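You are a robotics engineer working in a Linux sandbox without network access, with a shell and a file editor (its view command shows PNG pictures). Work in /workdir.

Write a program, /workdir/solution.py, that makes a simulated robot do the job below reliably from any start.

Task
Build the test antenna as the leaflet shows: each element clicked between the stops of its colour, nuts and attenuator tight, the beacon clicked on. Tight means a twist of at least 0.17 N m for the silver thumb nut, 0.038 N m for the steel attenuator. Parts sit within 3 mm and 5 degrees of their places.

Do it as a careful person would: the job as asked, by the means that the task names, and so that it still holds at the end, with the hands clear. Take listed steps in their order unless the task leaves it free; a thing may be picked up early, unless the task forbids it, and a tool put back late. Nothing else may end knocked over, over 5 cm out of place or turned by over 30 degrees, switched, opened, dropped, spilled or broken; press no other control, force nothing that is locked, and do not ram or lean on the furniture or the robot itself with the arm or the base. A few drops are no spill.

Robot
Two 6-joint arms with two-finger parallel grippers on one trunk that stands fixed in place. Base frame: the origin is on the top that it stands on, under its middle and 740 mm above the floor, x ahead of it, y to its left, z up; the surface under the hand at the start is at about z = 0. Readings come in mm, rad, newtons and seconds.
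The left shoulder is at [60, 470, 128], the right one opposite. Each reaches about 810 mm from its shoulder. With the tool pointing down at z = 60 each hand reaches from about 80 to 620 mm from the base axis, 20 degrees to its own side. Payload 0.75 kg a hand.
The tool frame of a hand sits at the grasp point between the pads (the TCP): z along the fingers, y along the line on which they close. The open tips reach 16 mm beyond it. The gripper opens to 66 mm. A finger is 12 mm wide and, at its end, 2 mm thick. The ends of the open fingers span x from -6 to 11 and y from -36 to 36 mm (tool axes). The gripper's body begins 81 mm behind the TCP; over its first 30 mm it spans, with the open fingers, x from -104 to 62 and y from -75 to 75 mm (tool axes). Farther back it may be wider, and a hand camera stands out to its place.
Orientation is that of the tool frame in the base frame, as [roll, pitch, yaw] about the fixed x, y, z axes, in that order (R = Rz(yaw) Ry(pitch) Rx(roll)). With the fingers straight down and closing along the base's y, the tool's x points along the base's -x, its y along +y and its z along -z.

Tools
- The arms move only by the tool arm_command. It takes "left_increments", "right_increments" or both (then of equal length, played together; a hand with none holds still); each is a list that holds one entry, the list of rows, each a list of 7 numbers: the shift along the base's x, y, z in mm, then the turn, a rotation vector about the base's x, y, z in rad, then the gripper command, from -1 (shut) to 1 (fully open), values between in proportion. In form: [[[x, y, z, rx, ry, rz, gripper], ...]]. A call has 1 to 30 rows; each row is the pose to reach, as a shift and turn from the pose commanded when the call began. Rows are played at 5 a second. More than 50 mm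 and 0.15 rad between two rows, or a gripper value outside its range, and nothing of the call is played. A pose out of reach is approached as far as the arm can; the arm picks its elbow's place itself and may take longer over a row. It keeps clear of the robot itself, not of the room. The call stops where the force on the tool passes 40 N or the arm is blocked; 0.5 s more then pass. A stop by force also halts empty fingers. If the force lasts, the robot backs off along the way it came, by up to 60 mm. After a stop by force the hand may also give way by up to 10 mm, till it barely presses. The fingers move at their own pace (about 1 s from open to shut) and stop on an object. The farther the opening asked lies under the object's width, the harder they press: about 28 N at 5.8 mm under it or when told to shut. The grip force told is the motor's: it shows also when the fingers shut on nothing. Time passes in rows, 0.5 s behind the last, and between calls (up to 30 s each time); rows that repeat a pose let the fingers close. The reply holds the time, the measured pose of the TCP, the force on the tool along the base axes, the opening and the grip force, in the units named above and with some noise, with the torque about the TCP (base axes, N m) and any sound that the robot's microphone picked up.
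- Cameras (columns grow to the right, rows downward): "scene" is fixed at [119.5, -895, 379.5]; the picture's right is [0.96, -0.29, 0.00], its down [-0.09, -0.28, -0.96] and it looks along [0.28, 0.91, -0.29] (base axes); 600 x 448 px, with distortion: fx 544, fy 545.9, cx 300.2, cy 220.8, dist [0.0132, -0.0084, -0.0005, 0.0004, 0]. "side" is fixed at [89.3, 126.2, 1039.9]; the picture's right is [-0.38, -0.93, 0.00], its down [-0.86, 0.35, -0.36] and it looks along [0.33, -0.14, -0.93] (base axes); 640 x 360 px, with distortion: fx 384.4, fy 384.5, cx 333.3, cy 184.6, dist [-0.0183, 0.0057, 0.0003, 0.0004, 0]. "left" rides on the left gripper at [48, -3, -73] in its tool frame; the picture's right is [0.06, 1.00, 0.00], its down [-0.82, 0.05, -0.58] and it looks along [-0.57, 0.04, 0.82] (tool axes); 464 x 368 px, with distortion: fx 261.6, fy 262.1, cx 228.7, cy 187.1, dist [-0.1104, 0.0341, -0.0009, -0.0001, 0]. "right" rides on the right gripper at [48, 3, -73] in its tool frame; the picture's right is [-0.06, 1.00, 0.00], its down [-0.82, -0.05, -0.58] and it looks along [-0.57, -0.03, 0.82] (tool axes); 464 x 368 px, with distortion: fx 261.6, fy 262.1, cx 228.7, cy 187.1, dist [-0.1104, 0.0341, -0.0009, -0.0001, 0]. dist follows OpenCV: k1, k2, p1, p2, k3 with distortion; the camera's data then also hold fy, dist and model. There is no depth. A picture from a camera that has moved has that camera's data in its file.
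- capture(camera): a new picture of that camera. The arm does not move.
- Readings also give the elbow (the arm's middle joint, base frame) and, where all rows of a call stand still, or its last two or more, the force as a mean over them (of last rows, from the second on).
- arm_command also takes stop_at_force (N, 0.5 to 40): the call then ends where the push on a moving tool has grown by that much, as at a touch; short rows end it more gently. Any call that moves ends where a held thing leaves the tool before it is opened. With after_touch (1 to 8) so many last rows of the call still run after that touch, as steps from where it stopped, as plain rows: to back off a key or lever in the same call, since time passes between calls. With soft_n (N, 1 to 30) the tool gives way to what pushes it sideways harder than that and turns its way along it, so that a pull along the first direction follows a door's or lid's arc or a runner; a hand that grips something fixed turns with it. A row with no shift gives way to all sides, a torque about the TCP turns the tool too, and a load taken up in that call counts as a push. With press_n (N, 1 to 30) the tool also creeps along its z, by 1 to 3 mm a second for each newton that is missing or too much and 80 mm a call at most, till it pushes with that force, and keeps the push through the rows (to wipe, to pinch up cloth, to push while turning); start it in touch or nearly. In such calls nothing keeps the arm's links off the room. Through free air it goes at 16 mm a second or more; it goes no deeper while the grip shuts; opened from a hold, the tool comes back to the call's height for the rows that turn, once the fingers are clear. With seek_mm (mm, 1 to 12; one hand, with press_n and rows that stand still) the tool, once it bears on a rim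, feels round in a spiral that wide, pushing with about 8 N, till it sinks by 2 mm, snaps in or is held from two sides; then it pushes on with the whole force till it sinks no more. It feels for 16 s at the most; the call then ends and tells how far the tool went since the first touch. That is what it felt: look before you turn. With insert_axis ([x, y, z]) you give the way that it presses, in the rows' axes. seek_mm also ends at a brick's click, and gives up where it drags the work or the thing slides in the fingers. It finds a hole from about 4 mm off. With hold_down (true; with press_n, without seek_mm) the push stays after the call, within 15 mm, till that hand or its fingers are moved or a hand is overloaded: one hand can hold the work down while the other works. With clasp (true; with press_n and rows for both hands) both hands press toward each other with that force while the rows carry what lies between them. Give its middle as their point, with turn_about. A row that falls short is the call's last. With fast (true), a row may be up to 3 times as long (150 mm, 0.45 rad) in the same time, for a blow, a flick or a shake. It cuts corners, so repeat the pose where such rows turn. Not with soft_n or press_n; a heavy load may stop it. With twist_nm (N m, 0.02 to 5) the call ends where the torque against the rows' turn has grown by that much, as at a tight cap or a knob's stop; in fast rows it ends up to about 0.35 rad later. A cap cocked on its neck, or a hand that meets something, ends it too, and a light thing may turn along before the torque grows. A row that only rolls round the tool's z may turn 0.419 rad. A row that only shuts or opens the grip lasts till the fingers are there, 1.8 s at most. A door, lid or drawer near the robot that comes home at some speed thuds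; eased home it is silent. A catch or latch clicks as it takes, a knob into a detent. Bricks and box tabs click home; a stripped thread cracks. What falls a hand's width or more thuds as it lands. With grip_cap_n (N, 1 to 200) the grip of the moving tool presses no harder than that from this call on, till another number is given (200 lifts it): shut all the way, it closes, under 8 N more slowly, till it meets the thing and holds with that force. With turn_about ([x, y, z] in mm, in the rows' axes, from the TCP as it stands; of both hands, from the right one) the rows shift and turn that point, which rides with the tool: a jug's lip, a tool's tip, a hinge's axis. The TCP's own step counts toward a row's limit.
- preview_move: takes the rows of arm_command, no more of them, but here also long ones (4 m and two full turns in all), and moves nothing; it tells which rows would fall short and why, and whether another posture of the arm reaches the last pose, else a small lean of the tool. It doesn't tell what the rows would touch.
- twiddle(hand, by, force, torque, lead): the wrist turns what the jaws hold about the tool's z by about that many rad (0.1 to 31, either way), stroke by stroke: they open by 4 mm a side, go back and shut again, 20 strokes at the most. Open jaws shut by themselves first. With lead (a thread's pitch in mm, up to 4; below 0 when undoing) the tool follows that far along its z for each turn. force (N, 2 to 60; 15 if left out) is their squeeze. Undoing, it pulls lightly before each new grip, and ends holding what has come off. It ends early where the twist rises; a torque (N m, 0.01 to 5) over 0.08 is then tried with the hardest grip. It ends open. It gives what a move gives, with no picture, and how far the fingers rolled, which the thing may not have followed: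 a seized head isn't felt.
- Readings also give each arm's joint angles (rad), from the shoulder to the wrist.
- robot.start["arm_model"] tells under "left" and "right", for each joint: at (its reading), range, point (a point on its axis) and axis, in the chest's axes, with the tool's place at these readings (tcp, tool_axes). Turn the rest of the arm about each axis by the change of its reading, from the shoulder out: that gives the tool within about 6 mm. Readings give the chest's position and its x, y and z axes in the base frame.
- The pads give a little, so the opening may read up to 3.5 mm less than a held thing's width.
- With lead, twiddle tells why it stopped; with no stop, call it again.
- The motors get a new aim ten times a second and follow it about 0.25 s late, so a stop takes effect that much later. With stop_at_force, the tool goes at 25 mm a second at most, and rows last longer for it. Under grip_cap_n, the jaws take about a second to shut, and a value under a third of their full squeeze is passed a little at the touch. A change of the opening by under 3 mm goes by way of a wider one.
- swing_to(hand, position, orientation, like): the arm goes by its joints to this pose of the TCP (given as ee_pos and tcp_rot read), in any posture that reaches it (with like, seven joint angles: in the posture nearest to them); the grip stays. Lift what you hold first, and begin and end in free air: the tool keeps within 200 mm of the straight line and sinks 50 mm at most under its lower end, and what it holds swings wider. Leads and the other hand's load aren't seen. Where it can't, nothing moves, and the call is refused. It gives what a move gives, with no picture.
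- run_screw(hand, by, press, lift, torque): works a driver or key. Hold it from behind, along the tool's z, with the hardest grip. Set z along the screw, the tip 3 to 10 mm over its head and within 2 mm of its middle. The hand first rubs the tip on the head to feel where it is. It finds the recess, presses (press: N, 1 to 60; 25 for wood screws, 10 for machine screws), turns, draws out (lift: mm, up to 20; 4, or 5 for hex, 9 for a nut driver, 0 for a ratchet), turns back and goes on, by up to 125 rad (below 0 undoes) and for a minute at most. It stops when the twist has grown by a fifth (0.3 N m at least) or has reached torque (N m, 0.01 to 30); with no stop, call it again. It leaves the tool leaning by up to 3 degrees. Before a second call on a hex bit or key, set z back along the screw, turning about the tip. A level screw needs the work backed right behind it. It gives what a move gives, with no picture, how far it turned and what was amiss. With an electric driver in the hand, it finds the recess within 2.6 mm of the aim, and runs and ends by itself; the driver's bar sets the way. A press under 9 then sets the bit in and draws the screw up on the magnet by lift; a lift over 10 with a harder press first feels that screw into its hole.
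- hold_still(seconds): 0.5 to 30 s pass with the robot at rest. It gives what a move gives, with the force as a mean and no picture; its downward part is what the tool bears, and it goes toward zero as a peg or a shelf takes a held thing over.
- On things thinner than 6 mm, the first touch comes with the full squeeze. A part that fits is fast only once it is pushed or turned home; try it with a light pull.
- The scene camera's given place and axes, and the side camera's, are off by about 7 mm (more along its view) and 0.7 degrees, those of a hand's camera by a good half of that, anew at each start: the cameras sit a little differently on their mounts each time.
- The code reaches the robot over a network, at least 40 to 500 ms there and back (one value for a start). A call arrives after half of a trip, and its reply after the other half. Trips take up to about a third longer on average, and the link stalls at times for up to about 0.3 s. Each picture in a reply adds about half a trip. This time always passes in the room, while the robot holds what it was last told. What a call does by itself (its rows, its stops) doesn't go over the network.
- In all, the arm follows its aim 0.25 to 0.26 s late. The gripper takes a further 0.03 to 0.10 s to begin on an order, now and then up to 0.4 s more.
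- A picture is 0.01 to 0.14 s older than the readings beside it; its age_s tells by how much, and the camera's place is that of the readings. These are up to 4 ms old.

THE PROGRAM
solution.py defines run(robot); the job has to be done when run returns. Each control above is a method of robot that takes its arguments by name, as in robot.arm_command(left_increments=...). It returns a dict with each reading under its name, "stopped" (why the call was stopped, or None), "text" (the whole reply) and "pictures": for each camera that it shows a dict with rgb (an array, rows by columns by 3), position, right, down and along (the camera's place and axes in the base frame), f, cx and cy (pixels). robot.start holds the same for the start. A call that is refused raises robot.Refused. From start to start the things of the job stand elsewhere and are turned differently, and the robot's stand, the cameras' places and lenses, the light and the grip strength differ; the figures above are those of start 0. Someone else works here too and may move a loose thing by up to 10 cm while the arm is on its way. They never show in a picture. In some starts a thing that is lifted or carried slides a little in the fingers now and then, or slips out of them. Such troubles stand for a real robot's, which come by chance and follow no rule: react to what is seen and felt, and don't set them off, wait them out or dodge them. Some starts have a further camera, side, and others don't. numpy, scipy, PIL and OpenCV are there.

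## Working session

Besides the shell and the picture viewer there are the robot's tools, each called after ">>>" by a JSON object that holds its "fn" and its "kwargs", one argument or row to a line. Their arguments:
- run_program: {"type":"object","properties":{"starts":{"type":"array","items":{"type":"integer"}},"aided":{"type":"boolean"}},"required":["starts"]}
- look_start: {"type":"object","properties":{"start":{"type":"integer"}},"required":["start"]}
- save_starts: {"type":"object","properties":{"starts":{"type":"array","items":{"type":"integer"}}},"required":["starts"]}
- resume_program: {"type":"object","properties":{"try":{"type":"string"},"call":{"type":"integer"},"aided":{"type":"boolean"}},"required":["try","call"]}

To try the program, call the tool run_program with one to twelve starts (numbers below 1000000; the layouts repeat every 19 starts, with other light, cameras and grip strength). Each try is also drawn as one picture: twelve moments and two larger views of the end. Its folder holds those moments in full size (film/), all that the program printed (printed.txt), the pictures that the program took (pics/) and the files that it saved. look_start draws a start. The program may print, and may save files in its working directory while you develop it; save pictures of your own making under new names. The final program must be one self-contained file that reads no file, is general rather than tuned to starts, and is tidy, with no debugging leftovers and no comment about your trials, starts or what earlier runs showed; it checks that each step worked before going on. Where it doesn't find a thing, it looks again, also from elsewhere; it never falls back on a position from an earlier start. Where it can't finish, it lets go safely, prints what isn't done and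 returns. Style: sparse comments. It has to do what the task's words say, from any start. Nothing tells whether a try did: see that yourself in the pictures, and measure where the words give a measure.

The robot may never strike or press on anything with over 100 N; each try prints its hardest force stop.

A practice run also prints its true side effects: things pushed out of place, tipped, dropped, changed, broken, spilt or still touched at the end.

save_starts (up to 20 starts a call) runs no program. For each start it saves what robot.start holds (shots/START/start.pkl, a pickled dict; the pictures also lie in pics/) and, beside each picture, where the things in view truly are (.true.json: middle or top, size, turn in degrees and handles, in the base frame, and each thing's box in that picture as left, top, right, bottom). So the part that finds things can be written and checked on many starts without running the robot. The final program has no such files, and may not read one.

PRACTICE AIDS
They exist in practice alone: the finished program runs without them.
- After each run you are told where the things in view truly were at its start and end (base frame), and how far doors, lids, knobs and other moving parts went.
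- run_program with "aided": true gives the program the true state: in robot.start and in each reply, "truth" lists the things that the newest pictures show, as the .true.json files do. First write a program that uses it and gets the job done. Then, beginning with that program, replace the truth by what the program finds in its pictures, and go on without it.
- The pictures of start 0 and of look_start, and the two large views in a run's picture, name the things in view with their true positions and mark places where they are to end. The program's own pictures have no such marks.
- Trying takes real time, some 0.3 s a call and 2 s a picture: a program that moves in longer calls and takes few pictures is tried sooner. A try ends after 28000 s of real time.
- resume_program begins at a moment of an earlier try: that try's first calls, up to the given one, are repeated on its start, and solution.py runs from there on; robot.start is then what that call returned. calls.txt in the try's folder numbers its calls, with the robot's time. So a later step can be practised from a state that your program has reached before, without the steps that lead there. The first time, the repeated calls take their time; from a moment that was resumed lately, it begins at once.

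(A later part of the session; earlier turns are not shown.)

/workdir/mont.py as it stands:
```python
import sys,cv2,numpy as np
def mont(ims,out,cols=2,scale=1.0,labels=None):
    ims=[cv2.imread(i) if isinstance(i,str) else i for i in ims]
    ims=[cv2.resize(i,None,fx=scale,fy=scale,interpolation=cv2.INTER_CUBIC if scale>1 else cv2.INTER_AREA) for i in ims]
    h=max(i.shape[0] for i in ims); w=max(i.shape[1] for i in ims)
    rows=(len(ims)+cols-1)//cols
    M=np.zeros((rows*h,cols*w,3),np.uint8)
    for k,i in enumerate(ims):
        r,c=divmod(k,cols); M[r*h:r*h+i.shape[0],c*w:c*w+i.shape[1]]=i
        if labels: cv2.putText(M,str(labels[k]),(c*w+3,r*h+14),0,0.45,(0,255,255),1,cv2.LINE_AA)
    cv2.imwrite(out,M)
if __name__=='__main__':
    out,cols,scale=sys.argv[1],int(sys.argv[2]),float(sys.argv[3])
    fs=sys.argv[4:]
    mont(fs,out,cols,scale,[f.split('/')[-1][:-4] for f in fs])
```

>>> {"fn": "run_program", "kwargs": {
  "starts": [0],
  "aided": true
}}

```text
start 0: the program ran to its end; ended at 23 s after 25 calls; force stops 0; side effects: none; picture: runs/003_start0/film.png
truly, at the start (base frame, mm): aluminium boom middle [273.0, -60.0, 24.0], turned -90.0 degrees; black post middle [468.0, 127.0, 31.0], turned 162.0 degrees; cream bush middle [273.0, 290.0, 14.0], turned 176.0 degrees; black post middle [448.0, -60.0, 31.0], turned -137.0 degrees; cream bush middle [610.0, -321.0, 6.0], turned 44.0 degrees; silver thumb nut middle [295.0, 176.0, 15.0], turned -90.0 degrees; silver thumb nut middle [295.0, -296.0, 15.0], turned -90.0 degrees; black reflector middle [463.0, -347.0, 24.0], turned -14.0 degrees; white dipole middle [518.0, 189.0, 22.0], turned 84.0 degrees; brown director middle [381.0, -306.0, 24.0], turned -103.0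 degrees; red director middle [210.0, 56.0, 20.0], turned -79.0 degrees; orange director middle [229.0, -251.0, 24.0], turned -150.0 degrees; yellow director middle [498.0, 270.0, 19.0], turned -57.0 degrees; green director middle [187.0, -155.0, 16.0], turned -145.0 degrees; blue director middle [316.0, 224.0, 24.0], turned -134.0 degrees; purple director middle [505.0, 61.0, 20.0], turned -57.0 degrees
truly, at the end (base frame, mm): aluminium boom middle [273.0, -60.0, 24.0], turned -90.0 degrees; black post middle [468.0, 127.0, 31.0], turned 162.0 degrees; cream bush middle [273.0, 290.0, 14.0], turned 176.0 degrees; black post middle [448.0, -60.0, 31.0], turned -137.0 degrees; cream bush middle [610.0, -321.0, 6.0], turned 44.0 degrees; silver thumb nut middle [295.0, 176.0, 15.0], turned -90.0 degrees; silver thumb nut middle [295.0, -296.0, 15.0], turned -90.0 degrees; black reflector middle [463.0, -347.0, 24.0], turned -14.0 degrees; white dipole middle [518.0, 189.0, 22.0], turned 84.0 degrees; brown director middle [381.0, -306.0, 24.0], turned -103.0 degrees; red director middle [210.0, 56.0, 20.0], turned -79.0 degrees; orange director middle [229.0, -251.0, 24.0], turned -150.0 degrees; yellow director middle [498.0, 270.0, 19.0], turned -57.0 degrees; green director middle [187.0, -155.0, 16.0], turned -145.0 degrees; blue director middle [316.0, 224.0, 24.0], turned -134.0 degrees; purple director middle [505.0, 61.0, 20.0], turned -57.0 degrees
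runs/003_start0 ['Refused', '__class__', '__delattr__', '__dict__', '__dir__', '__doc__', '__eq__', '__firstlineno__', '__format__', '__ge__', '__getattr__', '__getattribute__', '__getstate__', '__gt__', '__hash__', '__init__', '__init_subclass__', '__le__', '__lt__', '__module__', '__ne__', '__new__', '__reduce__', '__reduce_ex__', '__repr__', '__setattr__', '__sizeof__', '__static_attributes__', '__str__', '__subclasshook__', '__weakref__', '_answer', '_n', 'start']
time_s: 2.0
left_ee_pos: [251.8, 345.8, 254.6]
left_tcp_rot: [-3.136, -0.002, 3.14]
left_contact_force: [5.2, -3.3, 3.7]
left_moment: [-0.1, -0.17, 0.04]
left_finger_gap: 66.1
left_grasp_force: 0.0
left_joint angles: [0.571, -0.428, 0.0, 1.904, 0.005, 1.665, 0.567]
left_elbow: [2.4, 507.3, 424.7]
right_ee_pos: [330.0, -128.0, 221.5]
right_tcp_rot: [-3.131, -0.009, 3.142]
right_contact_force: [-2.7, -3.7, -3.5]
right_moment: [0.22, -0.08, 0.0]
right_finger_gap: 65.9
right_grasp_force: 0.0
right_joint angles: [0.902, 0.276, 0.0, 1.225, 0.0, 1.655, 0.902]
right_elbow: [145.5, -358.6, 400.8]
left joints allow a turn about the tool's z of: [3.491, -2.443]
chest position: [0.0, -0.1, 128.0]
chest axes: [[1.0, 0.0, 0.0], [0.0, 1.0, 0.0], [0.0, 0.0, 1.0]] dict_keys(['stopped', 'text', 'time_s', 'left_ee_pos', 'left_tcp_rot', 'left_contact_force', 'left_moment', 'left_finger_gap', 'left_grasp_force', 'left_joint angles', 'left_elbow', 'right_ee_pos', 'right_tcp_rot', 'right_contact_force', 'right_moment', 'right_finger_gap', 'right_grasp_force', 'right_joint angles', 'right_elbow', "left joints allow a turn about the tool's z of", 'chest position', 'chest axes', 'truth', 'pictures']) dict_keys([])
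[ 480. -210.  130.] [ 478.8 -209.4  137.1] [1.2 1.4 4.1] 4.0
[ 480. -110.  130.] [ 478.4 -113.2  130.1] [-7.9 -9.6 -2.1] 5.6
[480. -10. 130.] [480.  -11.4 129.9] [-10.5 -16.1  -3.8] 7.2
[480.  90. 130.] [479.6   0.1 128. ] [-6.4 -9.9 -1.8] 8.3
[ 520. -210.  200.] [ 521.  -294.1  186.7] [10.2  4.9  2. ] 11.2
[ 520. -110.  200.] [ 518.7 -199.2  200. ] [-8.9 -6.6 -4.8] 12.8
[520. -10. 200.] [520.5 -97.9 198.2] [-11.5 -11.3  -6. ] 14.4
[520.  90. 200.] [519.9 -67.5 197.8] [-5.6 -7.3 -2.2] 15.5
[ 560. -210.  280.] [ 565.4 -364.3  263.5] [ 2.6 -0.1 -3.7] 18.4
[ 560. -110.  280.] [ 560.2 -267.5  282.6] [-11.8  -6.4  -7.1] 20.1
[560. -10. 280.] [ 559.2 -180.6  280.5] [-4.1 -3.7 -0.4] 21.5
[560.  90. 280.] [ 558.1 -177.9  281.5] [-1.5 -2.3  1.3] 22.6
taken dict_keys(['stopped', 'text', 'taken', 'truth', 'pictures'])
```

```bash
cd /workdir; ls runs/003_start0 runs/003_start0/pics | head -60; cat runs/003_start0/calls.txt | cut -c1-300 | head -12; python3 - <<'E'
import cv2,glob
from mont import mont
fs=sorted(glob.glob('runs/003_start0/pics/*right.png'))[1:]
mont([cv2.imread(f)[::-1,::-1] for f in fs],'v/a.png',4,1.0,list(range(12)))
E
```

```text
runs/003_start0:
calls.txt
film
film.png
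pics
printed.txt
solution.py

runs/003_start0/pics:
000_left.json
000_left.png
000_right.json
000_right.png
000_scene.json
000_scene.png
000_side.json
000_side.png
003_right.json
003_right.png
006_right.json
006_right.png
008_right.json
008_right.png
010_right.json
010_right.png
013_right.json
013_right.png
015_right.json
015_right.png
017_right.json
017_right.png
019_right.json
019_right.png
022_right.json
022_right.png
024_right.json
024_right.png
026_right.json
026_right.png
028_right.json
028_right.png
1 2.0 s arm_command
2 4.0 s arm_command
3 4.2 s capture
4 5.6 s arm_command
5 5.8 s capture
6 7.2 s arm_command
7 7.3 s capture
8 8.3 s arm_command
9 8.4 s capture
10 11.2 s arm_command
11 11.3 s capture
12 12.8 s arm_command
```

View /workdir/v/a.png

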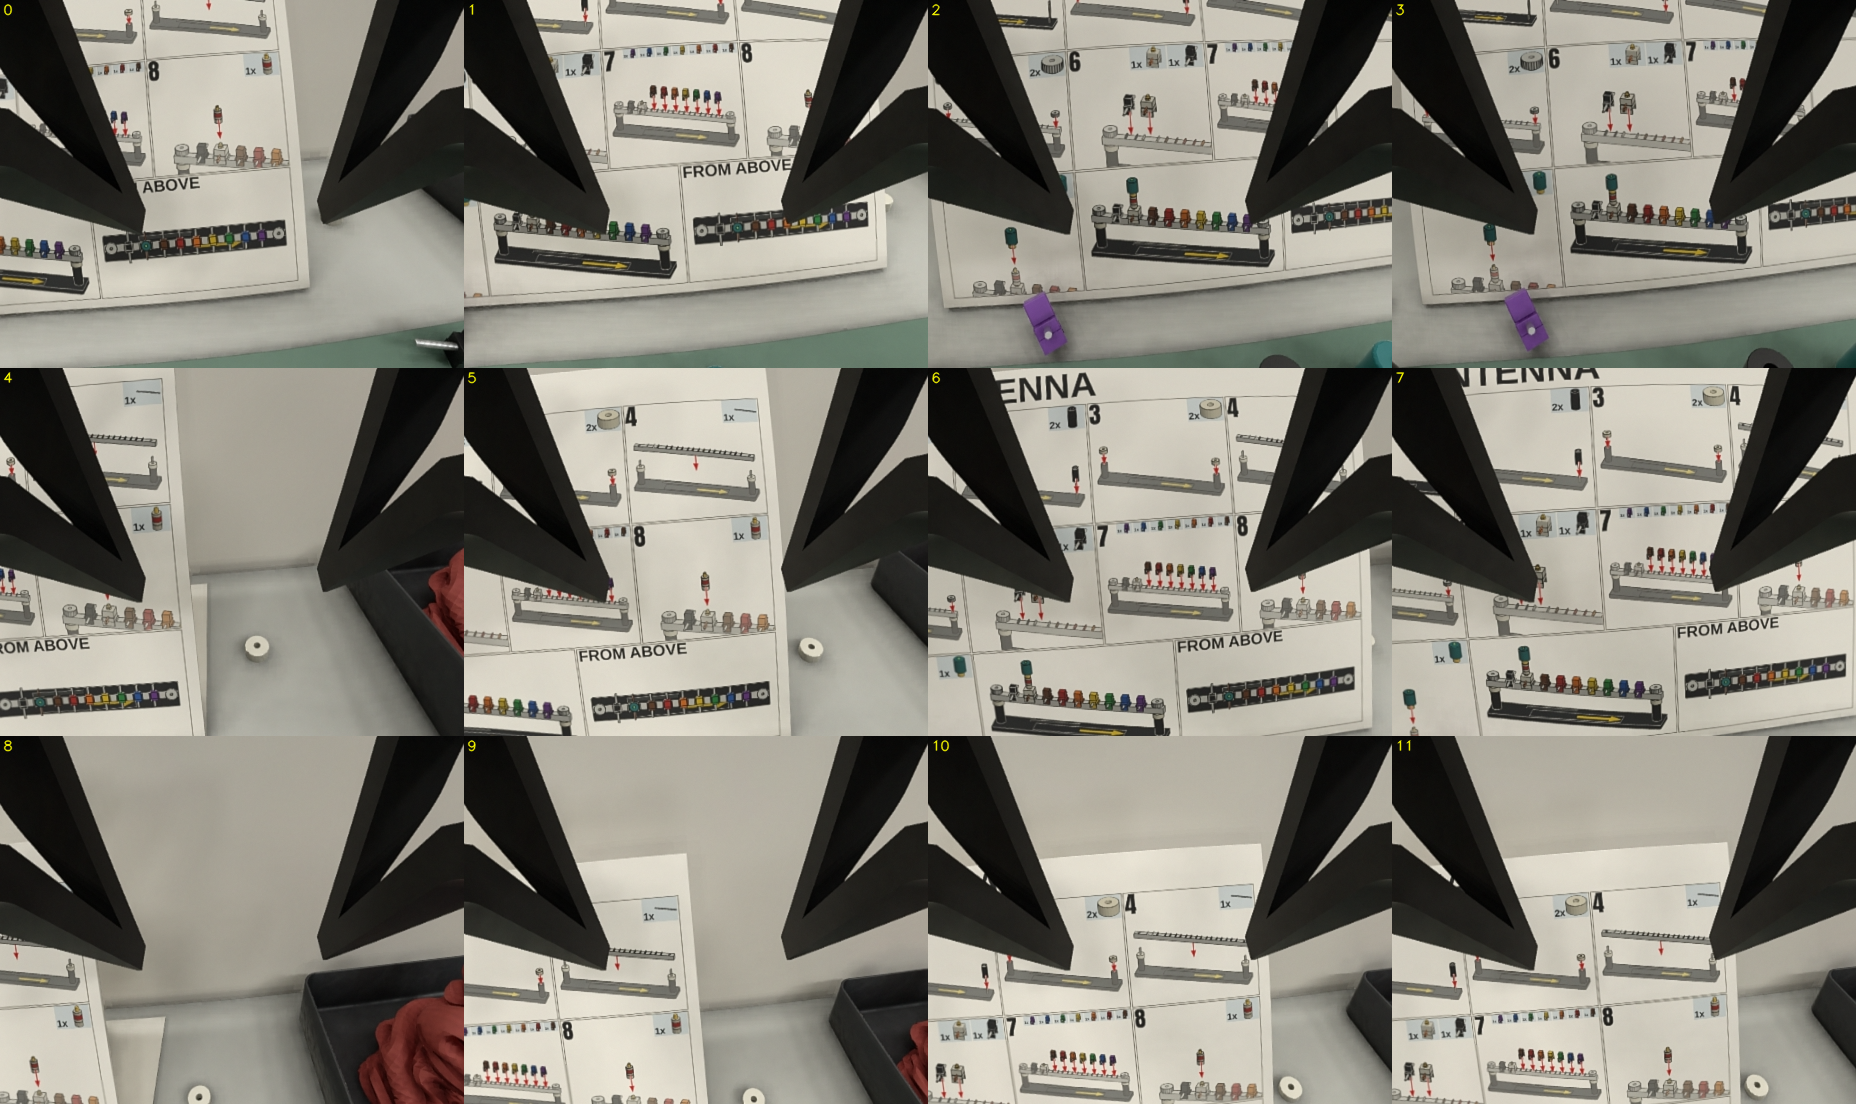

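```bash
cd /workdir; cat > kin0.py <<'E'
import pickle,numpy as np
from scipy.spatial.transform import Rotation as Rot
np.set_printoptions(precision=3, suppress=True, linewidth=200)
for s in (0,1,5):
  d=pickle.load(open(f'shots/{s}/start.pkl','rb'))
  for h in ('left','right'):
    m=d['arm_model'][h]; idx=[0,1,3,4,5,6]
    P=np.array(m['point'])[idx]; A=np.array(m['axis'])[idx]; q=np.array(m['at'])[idx]
    A/=np.linalg.norm(A,axis=1)[:,None]
    p=np.array(m['tcp']); R=np.array(m['tool_axes']).T
    for i in range(6):
        Q=Rot.from_rotvec(-q[i]*A[i]).as_matrix(); o=P[i].copy()
        P[i:]=(P[i:]-o)@Q.T+o; A[i:]=A[i:]@Q.T; p=Q@(p-o)+o; R=Q@R
    print(s,h,P.round(1).tolist(),A.round(3).tolist(),p,R.round(3).tolist())
    print(np.array(m['tool_axes']).T-Rot.from_euler('xyz',d[h+'_tcp_rot']).as_matrix()) if s==0 else None
for s in range(19):
  d=pickle.load(open(f'shots/{s}/start.pkl','rb'))
  for h in ('left','right'):
    p=d['pictures'][h]; R=Rot.from_euler('xyz',d[h+'_tcp_rot']).as_matrix()
    if s<4: print(s,h,p['f'],p['fy'],p['cx'],p['cy'],p['dist'],R.T@(p['position']-d[h+'_ee_pos']),R.T@p['right'],R.T@p['along'])
E
python3 kin0.py
```

```text
0 left [[60.0, 470.0, -48.0], [60.0, 470.0, 0.0], [119.5, 470.0, 300.0], [119.5, 470.0, 500.0], [119.4, 470.0, 600.0], [119.4, 470.0, 704.8]] [[0.0, 0.0, -1.0], [0.0, 1.0, 0.0], [0.0, 1.0, 0.0], [0.0, -0.0, -1.0], [0.0, 1.0, 0.0], [0.0, -0.0, -1.0]] [119.32  470.026 799.854] [[1.0, 0.001, -0.001], [-0.001, 1.0, 0.0], [0.001, -0.0, 1.0]]
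[[-0.     0.     0.   ]
 [ 0.     0.     0.001]
 [-0.     0.001  0.   ]]
0 right [[60.0, -470.0, -48.0], [60.0, -470.0, -0.0], [119.5, -470.0, 300.0], [119.5, -470.0, 500.1], [119.5, -470.0, 600.1], [119.5, -470.0, 704.8]] [[0.0, 0.0, 1.0], [-0.0, 1.0, 0.0], [-0.0, 1.0, -0.0], [-0.0, -0.0, 1.0], [-0.0, 1.0, -0.0], [-0.0, 0.0, 1.0]] [ 119.456 -470.026  799.772] [[1.0, -0.001, -0.001], [0.001, 1.0, 0.0], [0.001, -0.0, 1.0]]
[[-0.     0.     0.001]
 [ 0.    -0.     0.   ]
 [-0.001  0.     0.   ]]
1 left [[60.0, 470.0, -48.0], [60.0, 470.0, 0.0], [119.6, 470.0, 300.0], [119.5, 470.0, 500.0], [119.6, 469.9, 600.0], [119.6, 470.0, 704.7]] [[0.0, 0.0, -1.0], [0.0, 1.0, -0.0], [0.0, 1.0, 0.0], [0.0, -0.0, -1.0], [-0.0, 1.0, 0.0], [-0.0, 0.0, -1.0]] [119.559 469.987 799.697] [[1.0, 0.001, -0.001], [-0.001, 1.0, -0.0], [0.001, 0.0, 1.0]]
1 right [[60.0, -470.0, -48.0], [60.0, -470.0, -0.0], [119.5, -470.0, 300.0], [119.5, -470.1, 500.0], [119.4, -470.0, 600.0], [119.4, -470.0, 704.8]] [[0.0, 0.0, 1.0], [0.0, 1.0, -0.0], [0.0, 1.0, -0.0], [0.0, -0.0, 1.0], [0.0, 1.0, 0.0], [-0.0, -0.0, 1.0]] [ 119.316 -469.997  799.816] [[1.0, -0.001, -0.001], [0.001, 1.0, -0.0], [0.001, 0.0, 1.0]]
5 left [[60.0, 470.0, -48.0], [60.0, 470.0, 0.0], [119.5, 470.0, 300.1], [119.6, 470.0, 500.0], [119.5, 470.0, 600.1], [119.6, 470.0, 704.9]] [[0.0, 0.0, -1.0], [0.0, 1.0, 0.0], [0.0, 1.0, 0.0], [-0.0, -0.0, -1.0], [0.0, 1.0, -0.0], [0.0, -0.0, -1.0]] [119.471 470.022 799.902] [[1.0, 0.001, -0.001], [-0.001, 1.0, 0.0], [0.001, -0.0, 1.0]]
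5 right [[60.0, -470.0, -48.0], [60.0, -470.0, 0.0], [119.6, -470.0, 300.0], [119.6, -470.0, 500.1], [119.6, -470.0, 600.1], [119.6, -470.0, 704.9]] [[0.0, 0.0, 1.0], [-0.0, 1.0, 0.0], [-0.0, 1.0, 0.0], [0.0, 0.0, 1.0], [-0.0, 1.0, 0.0], [0.0, -0.0, 1.0]] [ 119.517 -470.001  799.898] [[1.0, -0.001, -0.001], [0.001, 1.0, -0.0], [0.001, 0.0, 1.0]]
0 left 261.6 262.1 228.7 187.1 [-0.11   0.034 -0.001 -0.     0.   ] [ 48.508  -1.751 -72.28 ] [ 0.059  0.998 -0.002] [-0.574  0.036  0.818]
0 right 261.6 262.1 228.7 187.1 [-0.11   0.034 -0.001 -0.     0.   ] [ 47.849   4.154 -72.22 ] [-0.06   0.998 -0.002] [-0.575 -0.034  0.818]
1 left 261.6 262.1 228.7 187.1 [-0.11   0.034 -0.001 -0.     0.   ] [ 46.348  -3.195 -72.508] [0.061 0.998 0.001] [-0.574  0.034  0.818]
1 right 261.6 262.1 228.7 187.1 [-0.11   0.034 -0.001 -0.     0.   ] [ 47.15    2.26  -72.613] [-0.059  0.998  0.001] [-0.574 -0.034  0.818]
2 left 261.6 262.1 228.7 187.1 [-0.11   0.034 -0.001 -0.     0.   ] [ 48.012  -3.511 -72.707] [ 0.058  0.998 -0.001] [-0.573  0.034  0.819]
2 right 261.6 262.1 228.7 187.1 [-0.11   0.034 -0.001 -0.     0.   ] [ 48.305   2.398 -72.581] [-0.06   0.998 -0.   ] [-0.573 -0.034  0.819]
3 left 261.6 262.1 228.7 187.1 [-0.11   0.034 -0.001 -0.     0.   ] [ 46.949  -3.15  -72.61 ] [ 0.061  0.998 -0.001] [-0.575  0.036  0.817]
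3 right 261.6 262.1 228.7 187.1 [-0.11   0.034 -0.001 -0.     0.   ] [ 47.307   2.7   -73.103] [-0.059  0.998 -0.001] [-0.574 -0.034  0.818]
```

>>> {"fn": "save_starts", "kwargs": {
  "starts": [19,20,21,22,38,39,57,100,101,102,1000,1001,1002,5003,77777,123456]
}}

```text
shots/19: start.pkl, pics/000_scene.true.json, pics/000_right.true.json, pics/000_left.true.json, pics/000_side.true.json
shots/20: start.pkl, pics/000_scene.true.json, pics/000_right.true.json, pics/000_left.true.json, pics/000_side.true.json
shots/21: start.pkl, pics/000_scene.true.json, pics/000_right.true.json, pics/000_left.true.json, pics/000_side.true.json
shots/22: start.pkl, pics/000_scene.true.json, pics/000_right.true.json, pics/000_left.true.json, pics/000_side.true.json
shots/38: start.pkl, pics/000_scene.true.json, pics/000_right.true.json, pics/000_left.true.json, pics/000_side.true.json
shots/39: start.pkl, pics/000_scene.true.json, pics/000_right.true.json, pics/000_left.true.json, pics/000_side.true.json
shots/57: start.pkl, pics/000_scene.true.json, pics/000_right.true.json, pics/000_left.true.json, pics/000_side.true.json
shots/100: start.pkl, pics/000_scene.true.json, pics/000_right.true.json, pics/000_left.true.json, pics/000_side.true.json
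shots/101: start.pkl, pics/000_scene.true.json, pics/000_right.true.json, pics/000_left.true.json, pics/000_side.true.json
shots/102: start.pkl, pics/000_scene.true.json, pics/000_right.true.json, pics/000_left.true.json, pics/000_side.true.json
shots/1000: start.pkl, pics/000_scene.true.json, pics/000_right.true.json, pics/000_left.true.json, pics/000_side.true.json
shots/1001: start.pkl, pics/000_scene.true.json, pics/000_right.true.json, pics/000_left.true.json, pics/000_side.true.json
shots/1002: start.pkl, pics/000_scene.true.json, pics/000_right.true.json, pics/000_left.true.json, pics/000_side.true.json
shots/5003: start.pkl, pics/000_scene.true.json, pics/000_right.true.json, pics/000_left.true.json, pics/000_side.true.json
shots/77777: start.pkl, pics/000_scene.true.json, pics/000_right.true.json, pics/000_left.true.json, pics/000_side.true.json
shots/123456: start.pkl, pics/000_scene.true.json, pics/000_right.true.json, pics/000_left.true.json, pics/000_side.true.json
```

```bash
cd /workdir; python3 - <<'E'
import json,glob,pickle,os,numpy as np
from scipy.spatial.transform import Rotation as Rot
def T(s):
    T={}
    for f in glob.glob(f'shots/{s}/pics/*.true.json'):
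        for t in json.load(open(f))['things']: T[(t['name'],tuple(t['centre']))]=t
    return T
for s in sorted(map(int,os.listdir('shots'))):
    d=pickle.load(open(f'shots/{s}/start.pkl','rb'))
    if s>18:
        p=d['pictures']['left'];R=Rot.from_euler('xyz',d['left_tcp_rot']).as_matrix()
        print(s,s%19,len(set(T(s))^set(T(s%19))),list(d['pictures']),p['f'],p['cx'],p['dist'][0],d['pictures']['scene']['position'],d['pictures']['scene']['f'],d['left_ee_pos'],(R.T@(p['position']-d['left_ee_pos'])).round(1))
E
python3 mont.py v/a.png 4 1 shots/{19,20,21,22,38,39,57,100,101,102,1000,1001}/pics/000_left.png
```

```text
19 0 0 ['scene', 'right', 'left', 'side'] 261.6 228.7 -0.1104 [  81.3 -889.8  356.9] 542.8 [336.0, 112.3, 221.7] [ 48.9  -2.5 -72.6]
20 1 0 ['scene', 'right', 'left', 'side'] 261.6 228.7 -0.1104 [ -66.5 -765.4  488.3] 603.0 [318.1, 272.2, 285.3] [ 46.5  -2.8 -72.7]
21 2 0 ['scene', 'right', 'left', 'side'] 261.6 228.7 -0.1104 [ 539.7 -935.1  407. ] 540.9 [340.3, 99.7, 256.1] [ 46.8  -2.7 -72.6]
22 3 0 ['scene', 'right', 'left', 'side'] 261.6 228.7 -0.1104 [-269.1  517.2  529.4] 603.0 [332.9, 120.9, 263.0] [ 48.7  -3.2 -72.5]
38 0 6 ['scene', 'right', 'left', 'side'] 261.6 228.7 -0.1104 [ 237.  -877.1  505.8] 551.6 [321.5, 148.7, 252.4] [ 48.3  -2.6 -72.5]
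39 1 0 ['scene', 'right', 'left', 'side'] 261.6 228.7 -0.1104 [ 415.8 -822.6  417.6] 603.0 [321.2, 268.6, 304.5] [ 47.1  -3.4 -72.4]
57 0 0 ['scene', 'right', 'left', 'side'] 261.6 228.7 -0.1104 [ 211.2 -906.6  402.7] 603.0 [324.5, 141.8, 221.6] [ 47.9  -1.6 -72.6]
100 5 0 ['scene', 'right', 'left', 'side'] 261.6 228.7 -0.1104 [ 167.8 -917.1  323.5] 555.0 [319.5, 153.6, 261.7] [ 46.4  -2.6 -72.4]
101 6 4 ['scene', 'right', 'left', 'side'] 261.6 228.7 -0.1104 [ 314.6 -898.1  394.2] 603.0 [334.5, 250.5, 264.4] [ 48.1  -2.3 -72.6]
102 7 0 ['scene', 'right', 'left', 'side'] 261.6 228.7 -0.1104 [-331.8  520.7  378.3] 598.5 [308.1, 175.4, 281.7] [ 48.2  -4.  -72.6]
1000 12 0 ['scene', 'right', 'left', 'side'] 261.6 228.7 -0.1104 [ 387.7 -854.4  551.7] 579.3 [306.5, 178.1, 251.8] [ 46.4  -3.  -72.5]
1001 13 0 ['scene', 'right', 'left', 'side'] 261.6 228.7 -0.1104 [-405.7 -559.8  507.3] 585.2 [321.6, 268.1, 291.7] [ 46.6  -2.5 -72.6]
1002 14 2 ['scene', 'right', 'left', 'side'] 261.6 228.7 -0.1104 [-369.6 -589.5  328.3] 603.0 [382.9, 312.8, 222.5] [ 47.   -2.1 -72.8]
5003 6 4 ['scene', 'right', 'left', 'side'] 261.6 228.7 -0.1104 [ 335.5 -863.8  497.9] 603.0 [358.0, 215.2, 221.6] [ 47.9  -1.2 -72.6]
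77777 10 0 ['scene', 'right', 'left', 'side'] 261.6 228.7 -0.1104 [ 527.5 -843.9  386.1] 542.3 [297.3, 193.5, 284.3] [ 48.5  -3.9 -72.8]
123456 13 0 ['scene', 'right', 'left', 'side'] 261.6 228.7 -0.1104 [ 428.5 -841.9  434. ] 473.7 [277.6, 220.9, 299.0] [ 48.6  -3.2 -72.8]
```

View /workdir/v/a.png

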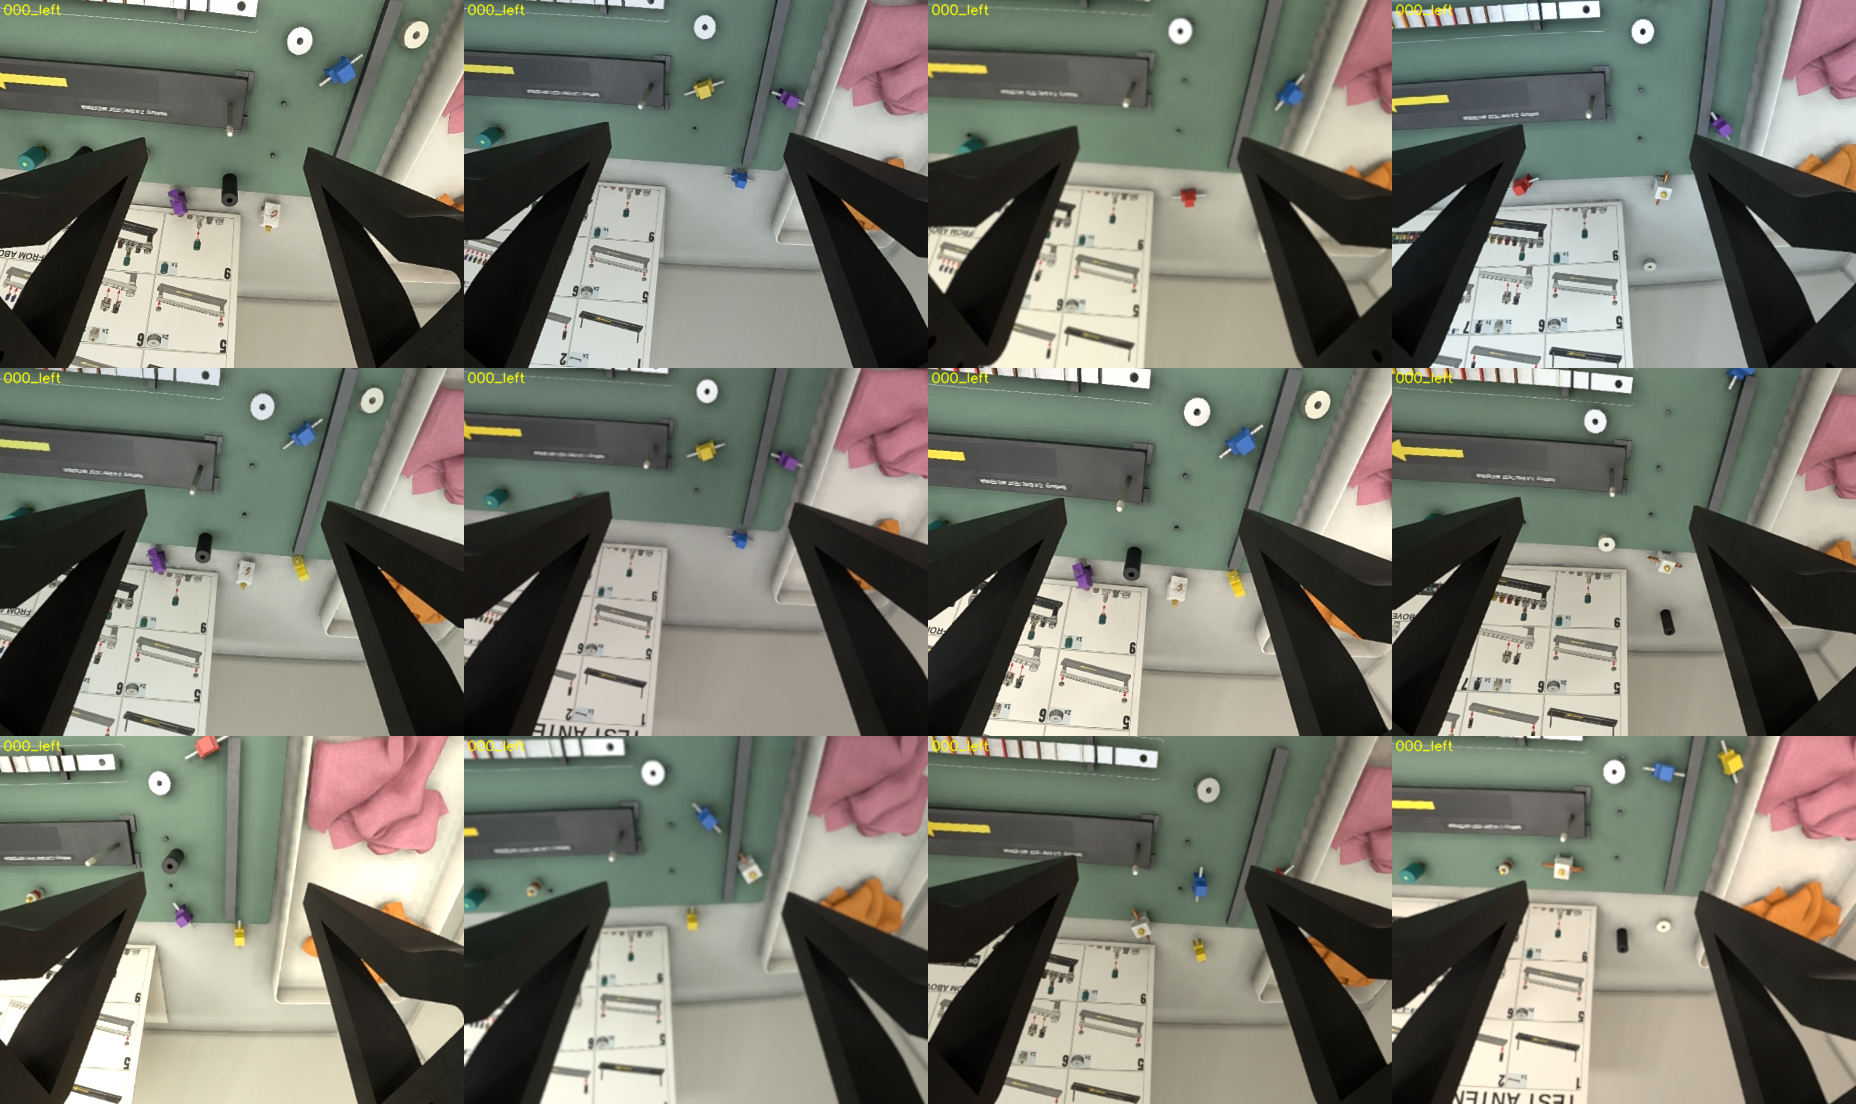

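```bash
cd /workdir; cat > exbase.py <<'E'
import numpy as np, cv2, pickle, os, time
from scipy.spatial.transform import Rotation as Rot
np.set_printoptions(precision=2, suppress=True, linewidth=200)
DOWN=np.diag([-1.,1.,-1.])
def rz(a): return Rot.from_euler('z',a,degrees=True).as_matrix()
def ry(a): return Rot.from_euler('y',a,degrees=True).as_matrix()
def rx(a): return Rot.from_euler('x',a,degrees=True).as_matrix()
D=np.degrees
def fk(n,q):
    s=-1 if n=='left' else 1
    R=rz(D(s*q[0]))@ry(D(q[1])); p=np.array([60,-470*s,128.])+R@[59.5,0,300]
    R=R@ry(D(q[2])); p=p+R@[0,0,300]
    R=R@rz(D(s*q[3]))@ry(D(q[4]))@rz(D(s*q[5]))
    return p+R@[0,0,199.9],R
def ik(n,p,R):
    s=-1 if n=='left' else 1
    w=np.array(p)-R[:,2]*199.9-[60,-470*s,128.]
    a=np.arctan2(w[1],w[0]); r=np.hypot(w[0],w[1]); d=np.linalg.norm(w); L=np.hypot(59.5,300); o=np.arctan2(59.5,300)
    c=(d*d-L*L-300**2)/(2*L*300)
    if abs(c)>1: return None
    e=np.arccos(c); q1=np.arctan2(r,w[2])-np.arctan2(300*np.sin(e),L+300*np.cos(e))-o; q2=e+o
    M=(rz(D(a))@ry(D(q1+q2))).T@R
    return np.array([s*a,q1,q2,s*np.arctan2(M[1,2],M[0,2]),np.arccos(M[2,2]),s*np.arctan2(M[2,1],-M[2,0])])
LOG=[]
class Arm:
    def __init__(s,robot,name):
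        s.r=robot; s.n=name; s.read(robot.start); s.cp=s.p.copy(); s.cR=s.R.copy(); s.g=1.0
    def read(s,d):
        s.d=d; n=s.n
        s.p=np.array(d[n+'_ee_pos']); s.R=Rot.from_euler('xyz',d[n+'_tcp_rot']).as_matrix()
        s.f=np.array(d[n+'_contact_force']); s.gap=d[n+'_finger_gap']; s.q=np.array(d[n+'_joint angles'])[[0,1,3,4,5,6]]
    def go(s,p=None,R=None,g=None,step=35,hold=0,**kw):
        p=s.cp if p is None else np.array(p,float); R=s.cR if R is None else R
        q=ik(s.n,p,R)
        if q is None or q[1]>1.2 or q[4]>2.18 or abs(q[5])>3.03: print('unreachable',p,q); return None
        if g is not None: s.g=g
        rv=Rot.from_matrix(R@s.cR.T).as_rotvec(); dp=p-s.cp
        n=max(1,int(np.ceil(max(np.linalg.norm(dp)/step,np.linalg.norm(rv)/0.14))))
        while n>0:
            k=min(n,30-hold); 
            rv=Rot.from_matrix(R@s.cR.T).as_rotvec(); dp=p-s.cp
            rows=[[*(dp*i/n),*(rv*i/n),s.g] for i in list(range(1,k+1))+[k]*hold]
            d=s.r.arm_command(**{s.n+'_increments':[np.array(rows).tolist()]},**kw)
            s.cp=s.cp+dp*k/n; s.cR=Rot.from_rotvec(rv*k/n).as_matrix()@s.cR
            s.read(d); n-=k
            LOG.append(dict(kind='move',hand=s.n,cp=s.cp.copy(),cR=s.cR.copy(),d=d))
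            if d['stopped']:
                print('STOP',d['stopped']); s.cp=s.p.copy(); s.cR=s.R.copy(); break
        return d
    def look(s,tag=''):
        d=s.r.capture(camera=s.n)
        LOG.append(dict(kind='pic',hand=s.n,tag=tag,pic=d['pictures'][s.n],truth=d.get('truth'),p=s.p.copy(),R=s.R.copy(),q=s.q.copy(),gap=s.gap,f=s.f,cp=s.cp.copy(),cR=s.cR.copy()))
        return d
def dump(): pickle.dump(LOG,open('log.pkl','wb'))
E
cat exbase.py > solution.py; cat >> solution.py <<'E'
def view(A,tgt,yaw,pitch,dist,tag,off=(0,0)):
    # tool yawed, pitched (positive: camera looks more level); target dist mm from the camera, 22 deg off the tool axis
    R=rz(yaw)@ry(-pitch)@DOWN
    a=np.radians(20)
    p=np.array(tgt)-R@(np.array([48,0,-73])+dist*np.array([-np.sin(a),0,np.cos(a)]))
    if A.go([A.cp[0],A.cp[1],max(A.cp[2],150)]) is None: pass
    if A.go([p[0],p[1],max(p[2],150)],R) is None: return
    if A.go(p,R,hold=2,step=20) is None: return
    print(tag,A.cp,A.p-A.cp,A.f)
    A.look(tag)
def run(robot):
    R=Arm(robot,'right'); L=Arm(robot,'left')
    R.go([300,-300,220],DOWN)
    for yaw in (-90,-45,0,-135):
        view(L,[205,65,16],yaw,35,125,'red')
    for yaw in (-90,-45,0):
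        view(L,[192,312,20],yaw,15,125,'dip')
    for yaw in (-90,-30):
        view(L,[450,100,25],yaw,35,120,'att')
        view(L,[450,-20,25],yaw,35,130,'bea')
    view(L,[295,276,15],-60,30,115,'nut')
    view(L,[295,276,15],-60,-15,115,'nut')
    view(L,[360,215,80],-60,35,130,'stud')
    view(L,[360,215,50],0,35,190,'stud')
    for y in (200,130,60):
        view(L,[273,y,30],0,20,125,'boom')
    L.go([273,100,200]);L.go([300,300,220],DOWN)
    for y in (-10,-80,-130):
        view(R,[273,y,30],0,20,125,'boom')
    view(R,[273,-130,30],90,35,125,'boom')
    for yaw in (0,45,90):
        view(R,[206,-213,16],yaw,30,125,'ref')
    dump()
E
cat > showlog.py <<'E'
import sys,pickle,cv2,glob
from mont import mont
def load(run):
    d=glob.glob(f'runs/{int(run):03d}_*')[0]
    return pickle.load(open(d+'/log.pkl','rb'))
if __name__=='__main__':
    L=[l for l in load(sys.argv[1]) if l['kind']=='pic']
    sel=eval(sys.argv[2]); cols=int(sys.argv[3]); sc=float(sys.argv[4]); crop=eval(sys.argv[5]) if len(sys.argv)>5 else (0,0,464,368)
    sel=[i for i in sel if i<len(L)]
    mont([L[i]['pic']['rgb'][crop[1]:crop[3],crop[0]:crop[2],::-1][::-1,::-1].copy() for i in sel],'v/a.png',cols,sc,[f"{i} {L[i]['tag']}" for i in sel])
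E
```

```text
(no output)
```

>>> {"fn": "run_program", "kwargs": {
  "starts": [1],
  "aided": true
}}

```text
start 1: the program ran to its end; ended at 134 s after 103 calls; force stops 0; side effects: none; picture: runs/005_start1/film.png
truly, at the start (base frame, mm): aluminium boom middle [273.0, 40.0, 24.0], turned -90.0 degrees; black post middle [154.0, 259.0, 23.0], turned 96.0 degrees; cream bush middle [237.0, 255.0, 14.0], turned -11.0 degrees; black post middle [502.0, 107.0, 23.0], turned -18.0 degrees; cream bush middle [323.0, -303.0, 14.0], turned -79.0 degrees; silver thumb nut middle [295.0, 276.0, 15.0], turned -90.0 degrees; silver thumb nut middle [295.0, -196.0, 15.0], turned -90.0 degrees; black reflector middle [206.0, -213.0, 16.0], turned 121.0 degrees; white dipole middle [192.0, 312.0, 20.0], turned 70.0 degrees; brown director middle [516.0, -263.0, 16.0], turned 17.0 degrees; red director middle [205.0, 65.0, 16.0], turned -7.0 degrees; orange director middle [473.0, -259.0, 24.0], turned -15.0 degrees; yellow director middle [363.0, 282.0, 24.0], turned -156.0 degrees; green director middle [502.0, -24.0, 16.0], turned 172.0 degrees; blue director middle [500.0, 355.0, 16.0], turned 171.0 degrees; purple director middle [365.0, 393.0, 24.0], turned 167.0 degrees
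truly, at the end (base frame, mm): aluminium boom middle [273.0, 40.0, 24.0], turned -90.0 degrees; black post middle [154.0, 259.0, 23.0], turned 96.0 degrees; cream bush middle [237.0, 255.0, 14.0], turned -11.0 degrees; black post middle [502.0, 107.0, 23.0], turned -18.0 degrees; cream bush middle [323.0, -303.0, 14.0], turned -79.0 degrees; silver thumb nut middle [295.0, 276.0, 15.0], turned -90.0 degrees; silver thumb nut middle [295.0, -196.0, 15.0], turned -90.0 degrees; black reflector middle [206.0, -213.0, 16.0], turned 121.0 degrees; white dipole middle [192.0, 312.0, 20.0], turned 70.0 degrees; brown director middle [516.0, -263.0, 16.0], turned 17.0 degrees; red director middle [205.0, 65.0, 16.0], turned -7.0 degrees; orange director middle [473.0, -259.0, 24.0], turned -15.0 degrees; yellow director middle [363.0, 282.0, 24.0], turned -156.0 degrees; green director middle [502.0, -24.0, 16.0], turned 172.0 degrees; blue director middle [500.0, 355.0, 16.0], turned 171.0 degrees; purple director middle [365.0, 393.0, 24.0], turned 167.0 degrees
red [205.    86.2   55.43] [-3.8   1.8   5.47] [ 0.3 -1.1  3.1]
red [190.01  79.99  55.43] [-0.91  2.31  4.87] [ 0.4 -2.   3.4]
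red [183.8   65.    55.43] [-1.7  -1.4   3.17] [ 0.4 -2.5  3.9]
red [219.99  79.99  55.43] [-2.09  1.71  4.47] [ 1.7 -1.7  3.6]
dip [192.   318.44  64.3 ] [-1.9   0.76  6.6 ] [1.2 0.7 4.5]
dip [187.45 316.55  64.3 ] [-1.05 -0.45  7.  ] [1.1 1.2 5.4]
dip [185.56 312.    64.3 ] [-2.26  3.1   7.1 ] [ 0.1 -0.3  4.8]
att [450.   117.11  61.56] [-2.5   2.19  3.04] [ 2.4 -1.4  3.6]
bea [450.    5.3  67.3] [-0.8  1.4  1. ] [ 2.6 -1.6  3.3]
att [435.18 108.55  61.56] [-1.78  2.15  2.84] [ 2.  -1.4  3.8]
bea [428.09  -7.35  67.3 ] [-1.99  1.55  2.4 ] [ 1.4 -3.1  3.8]
nut [289.99 284.68  49.7 ] [-1.49  0.12  4.7 ] [ 2.5 -0.4  4.8]
nut [303.72 260.89  46.63] [-1.82  0.51  5.67] [ 1.2 -2.   2.6]
stud [347.35 236.91 122.3 ] [-2.15 -0.11  5.2 ] [ 0.8 -0.8  4.2]
stud [285.55 215.   126.71] [-2.55 -0.1   4.79] [-0.5 -1.1  4.4]
boom [262.72 200.    73.57] [-1.12  1.3   3.73] [ 1.1 -0.7  5.1]
boom [262.72 130.    73.57] [-1.12  1.6   5.73] [ 0.5 -2.3  4.7]
boom [262.72  60.    73.57] [-2.32  1.2   3.43] [ 1.1 -2.2  4. ]
boom [262.72 -10.    73.57] [-1.92  0.4  11.73] [1.8 2.4 4.4]
boom [262.72 -80.    73.57] [-1.52 -2.   12.63] [-0.1  2.1  3.6]
boom [ 262.72 -130.     73.57] [-1.82 -1.4  12.23] [0.  2.5 3.8]
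boom [ 273.   -151.2    69.43] [ 0.7  -0.6  14.87] [2.1 0.  4.4]
ref [ 188.31 -213.     57.13] [-0.51 -2.7  13.47] [-0.9  1.1  4.9]
ref [ 193.49 -225.51   57.13] [-1.59 -1.79 12.77] [0.5 0.4 4.9]
ref [ 206.   -230.69   57.13] [-1.8  -1.71 13.37] [0.1 0.5 4.7]
```

```bash
cd /workdir; ls runs; python3 showlog.py $(ls runs | tail -1 | cut -c1-3) "range(25)" 5 1.8 "(130,20,330,220)"
```

```text
002_start1
003_start0
005_start1
```

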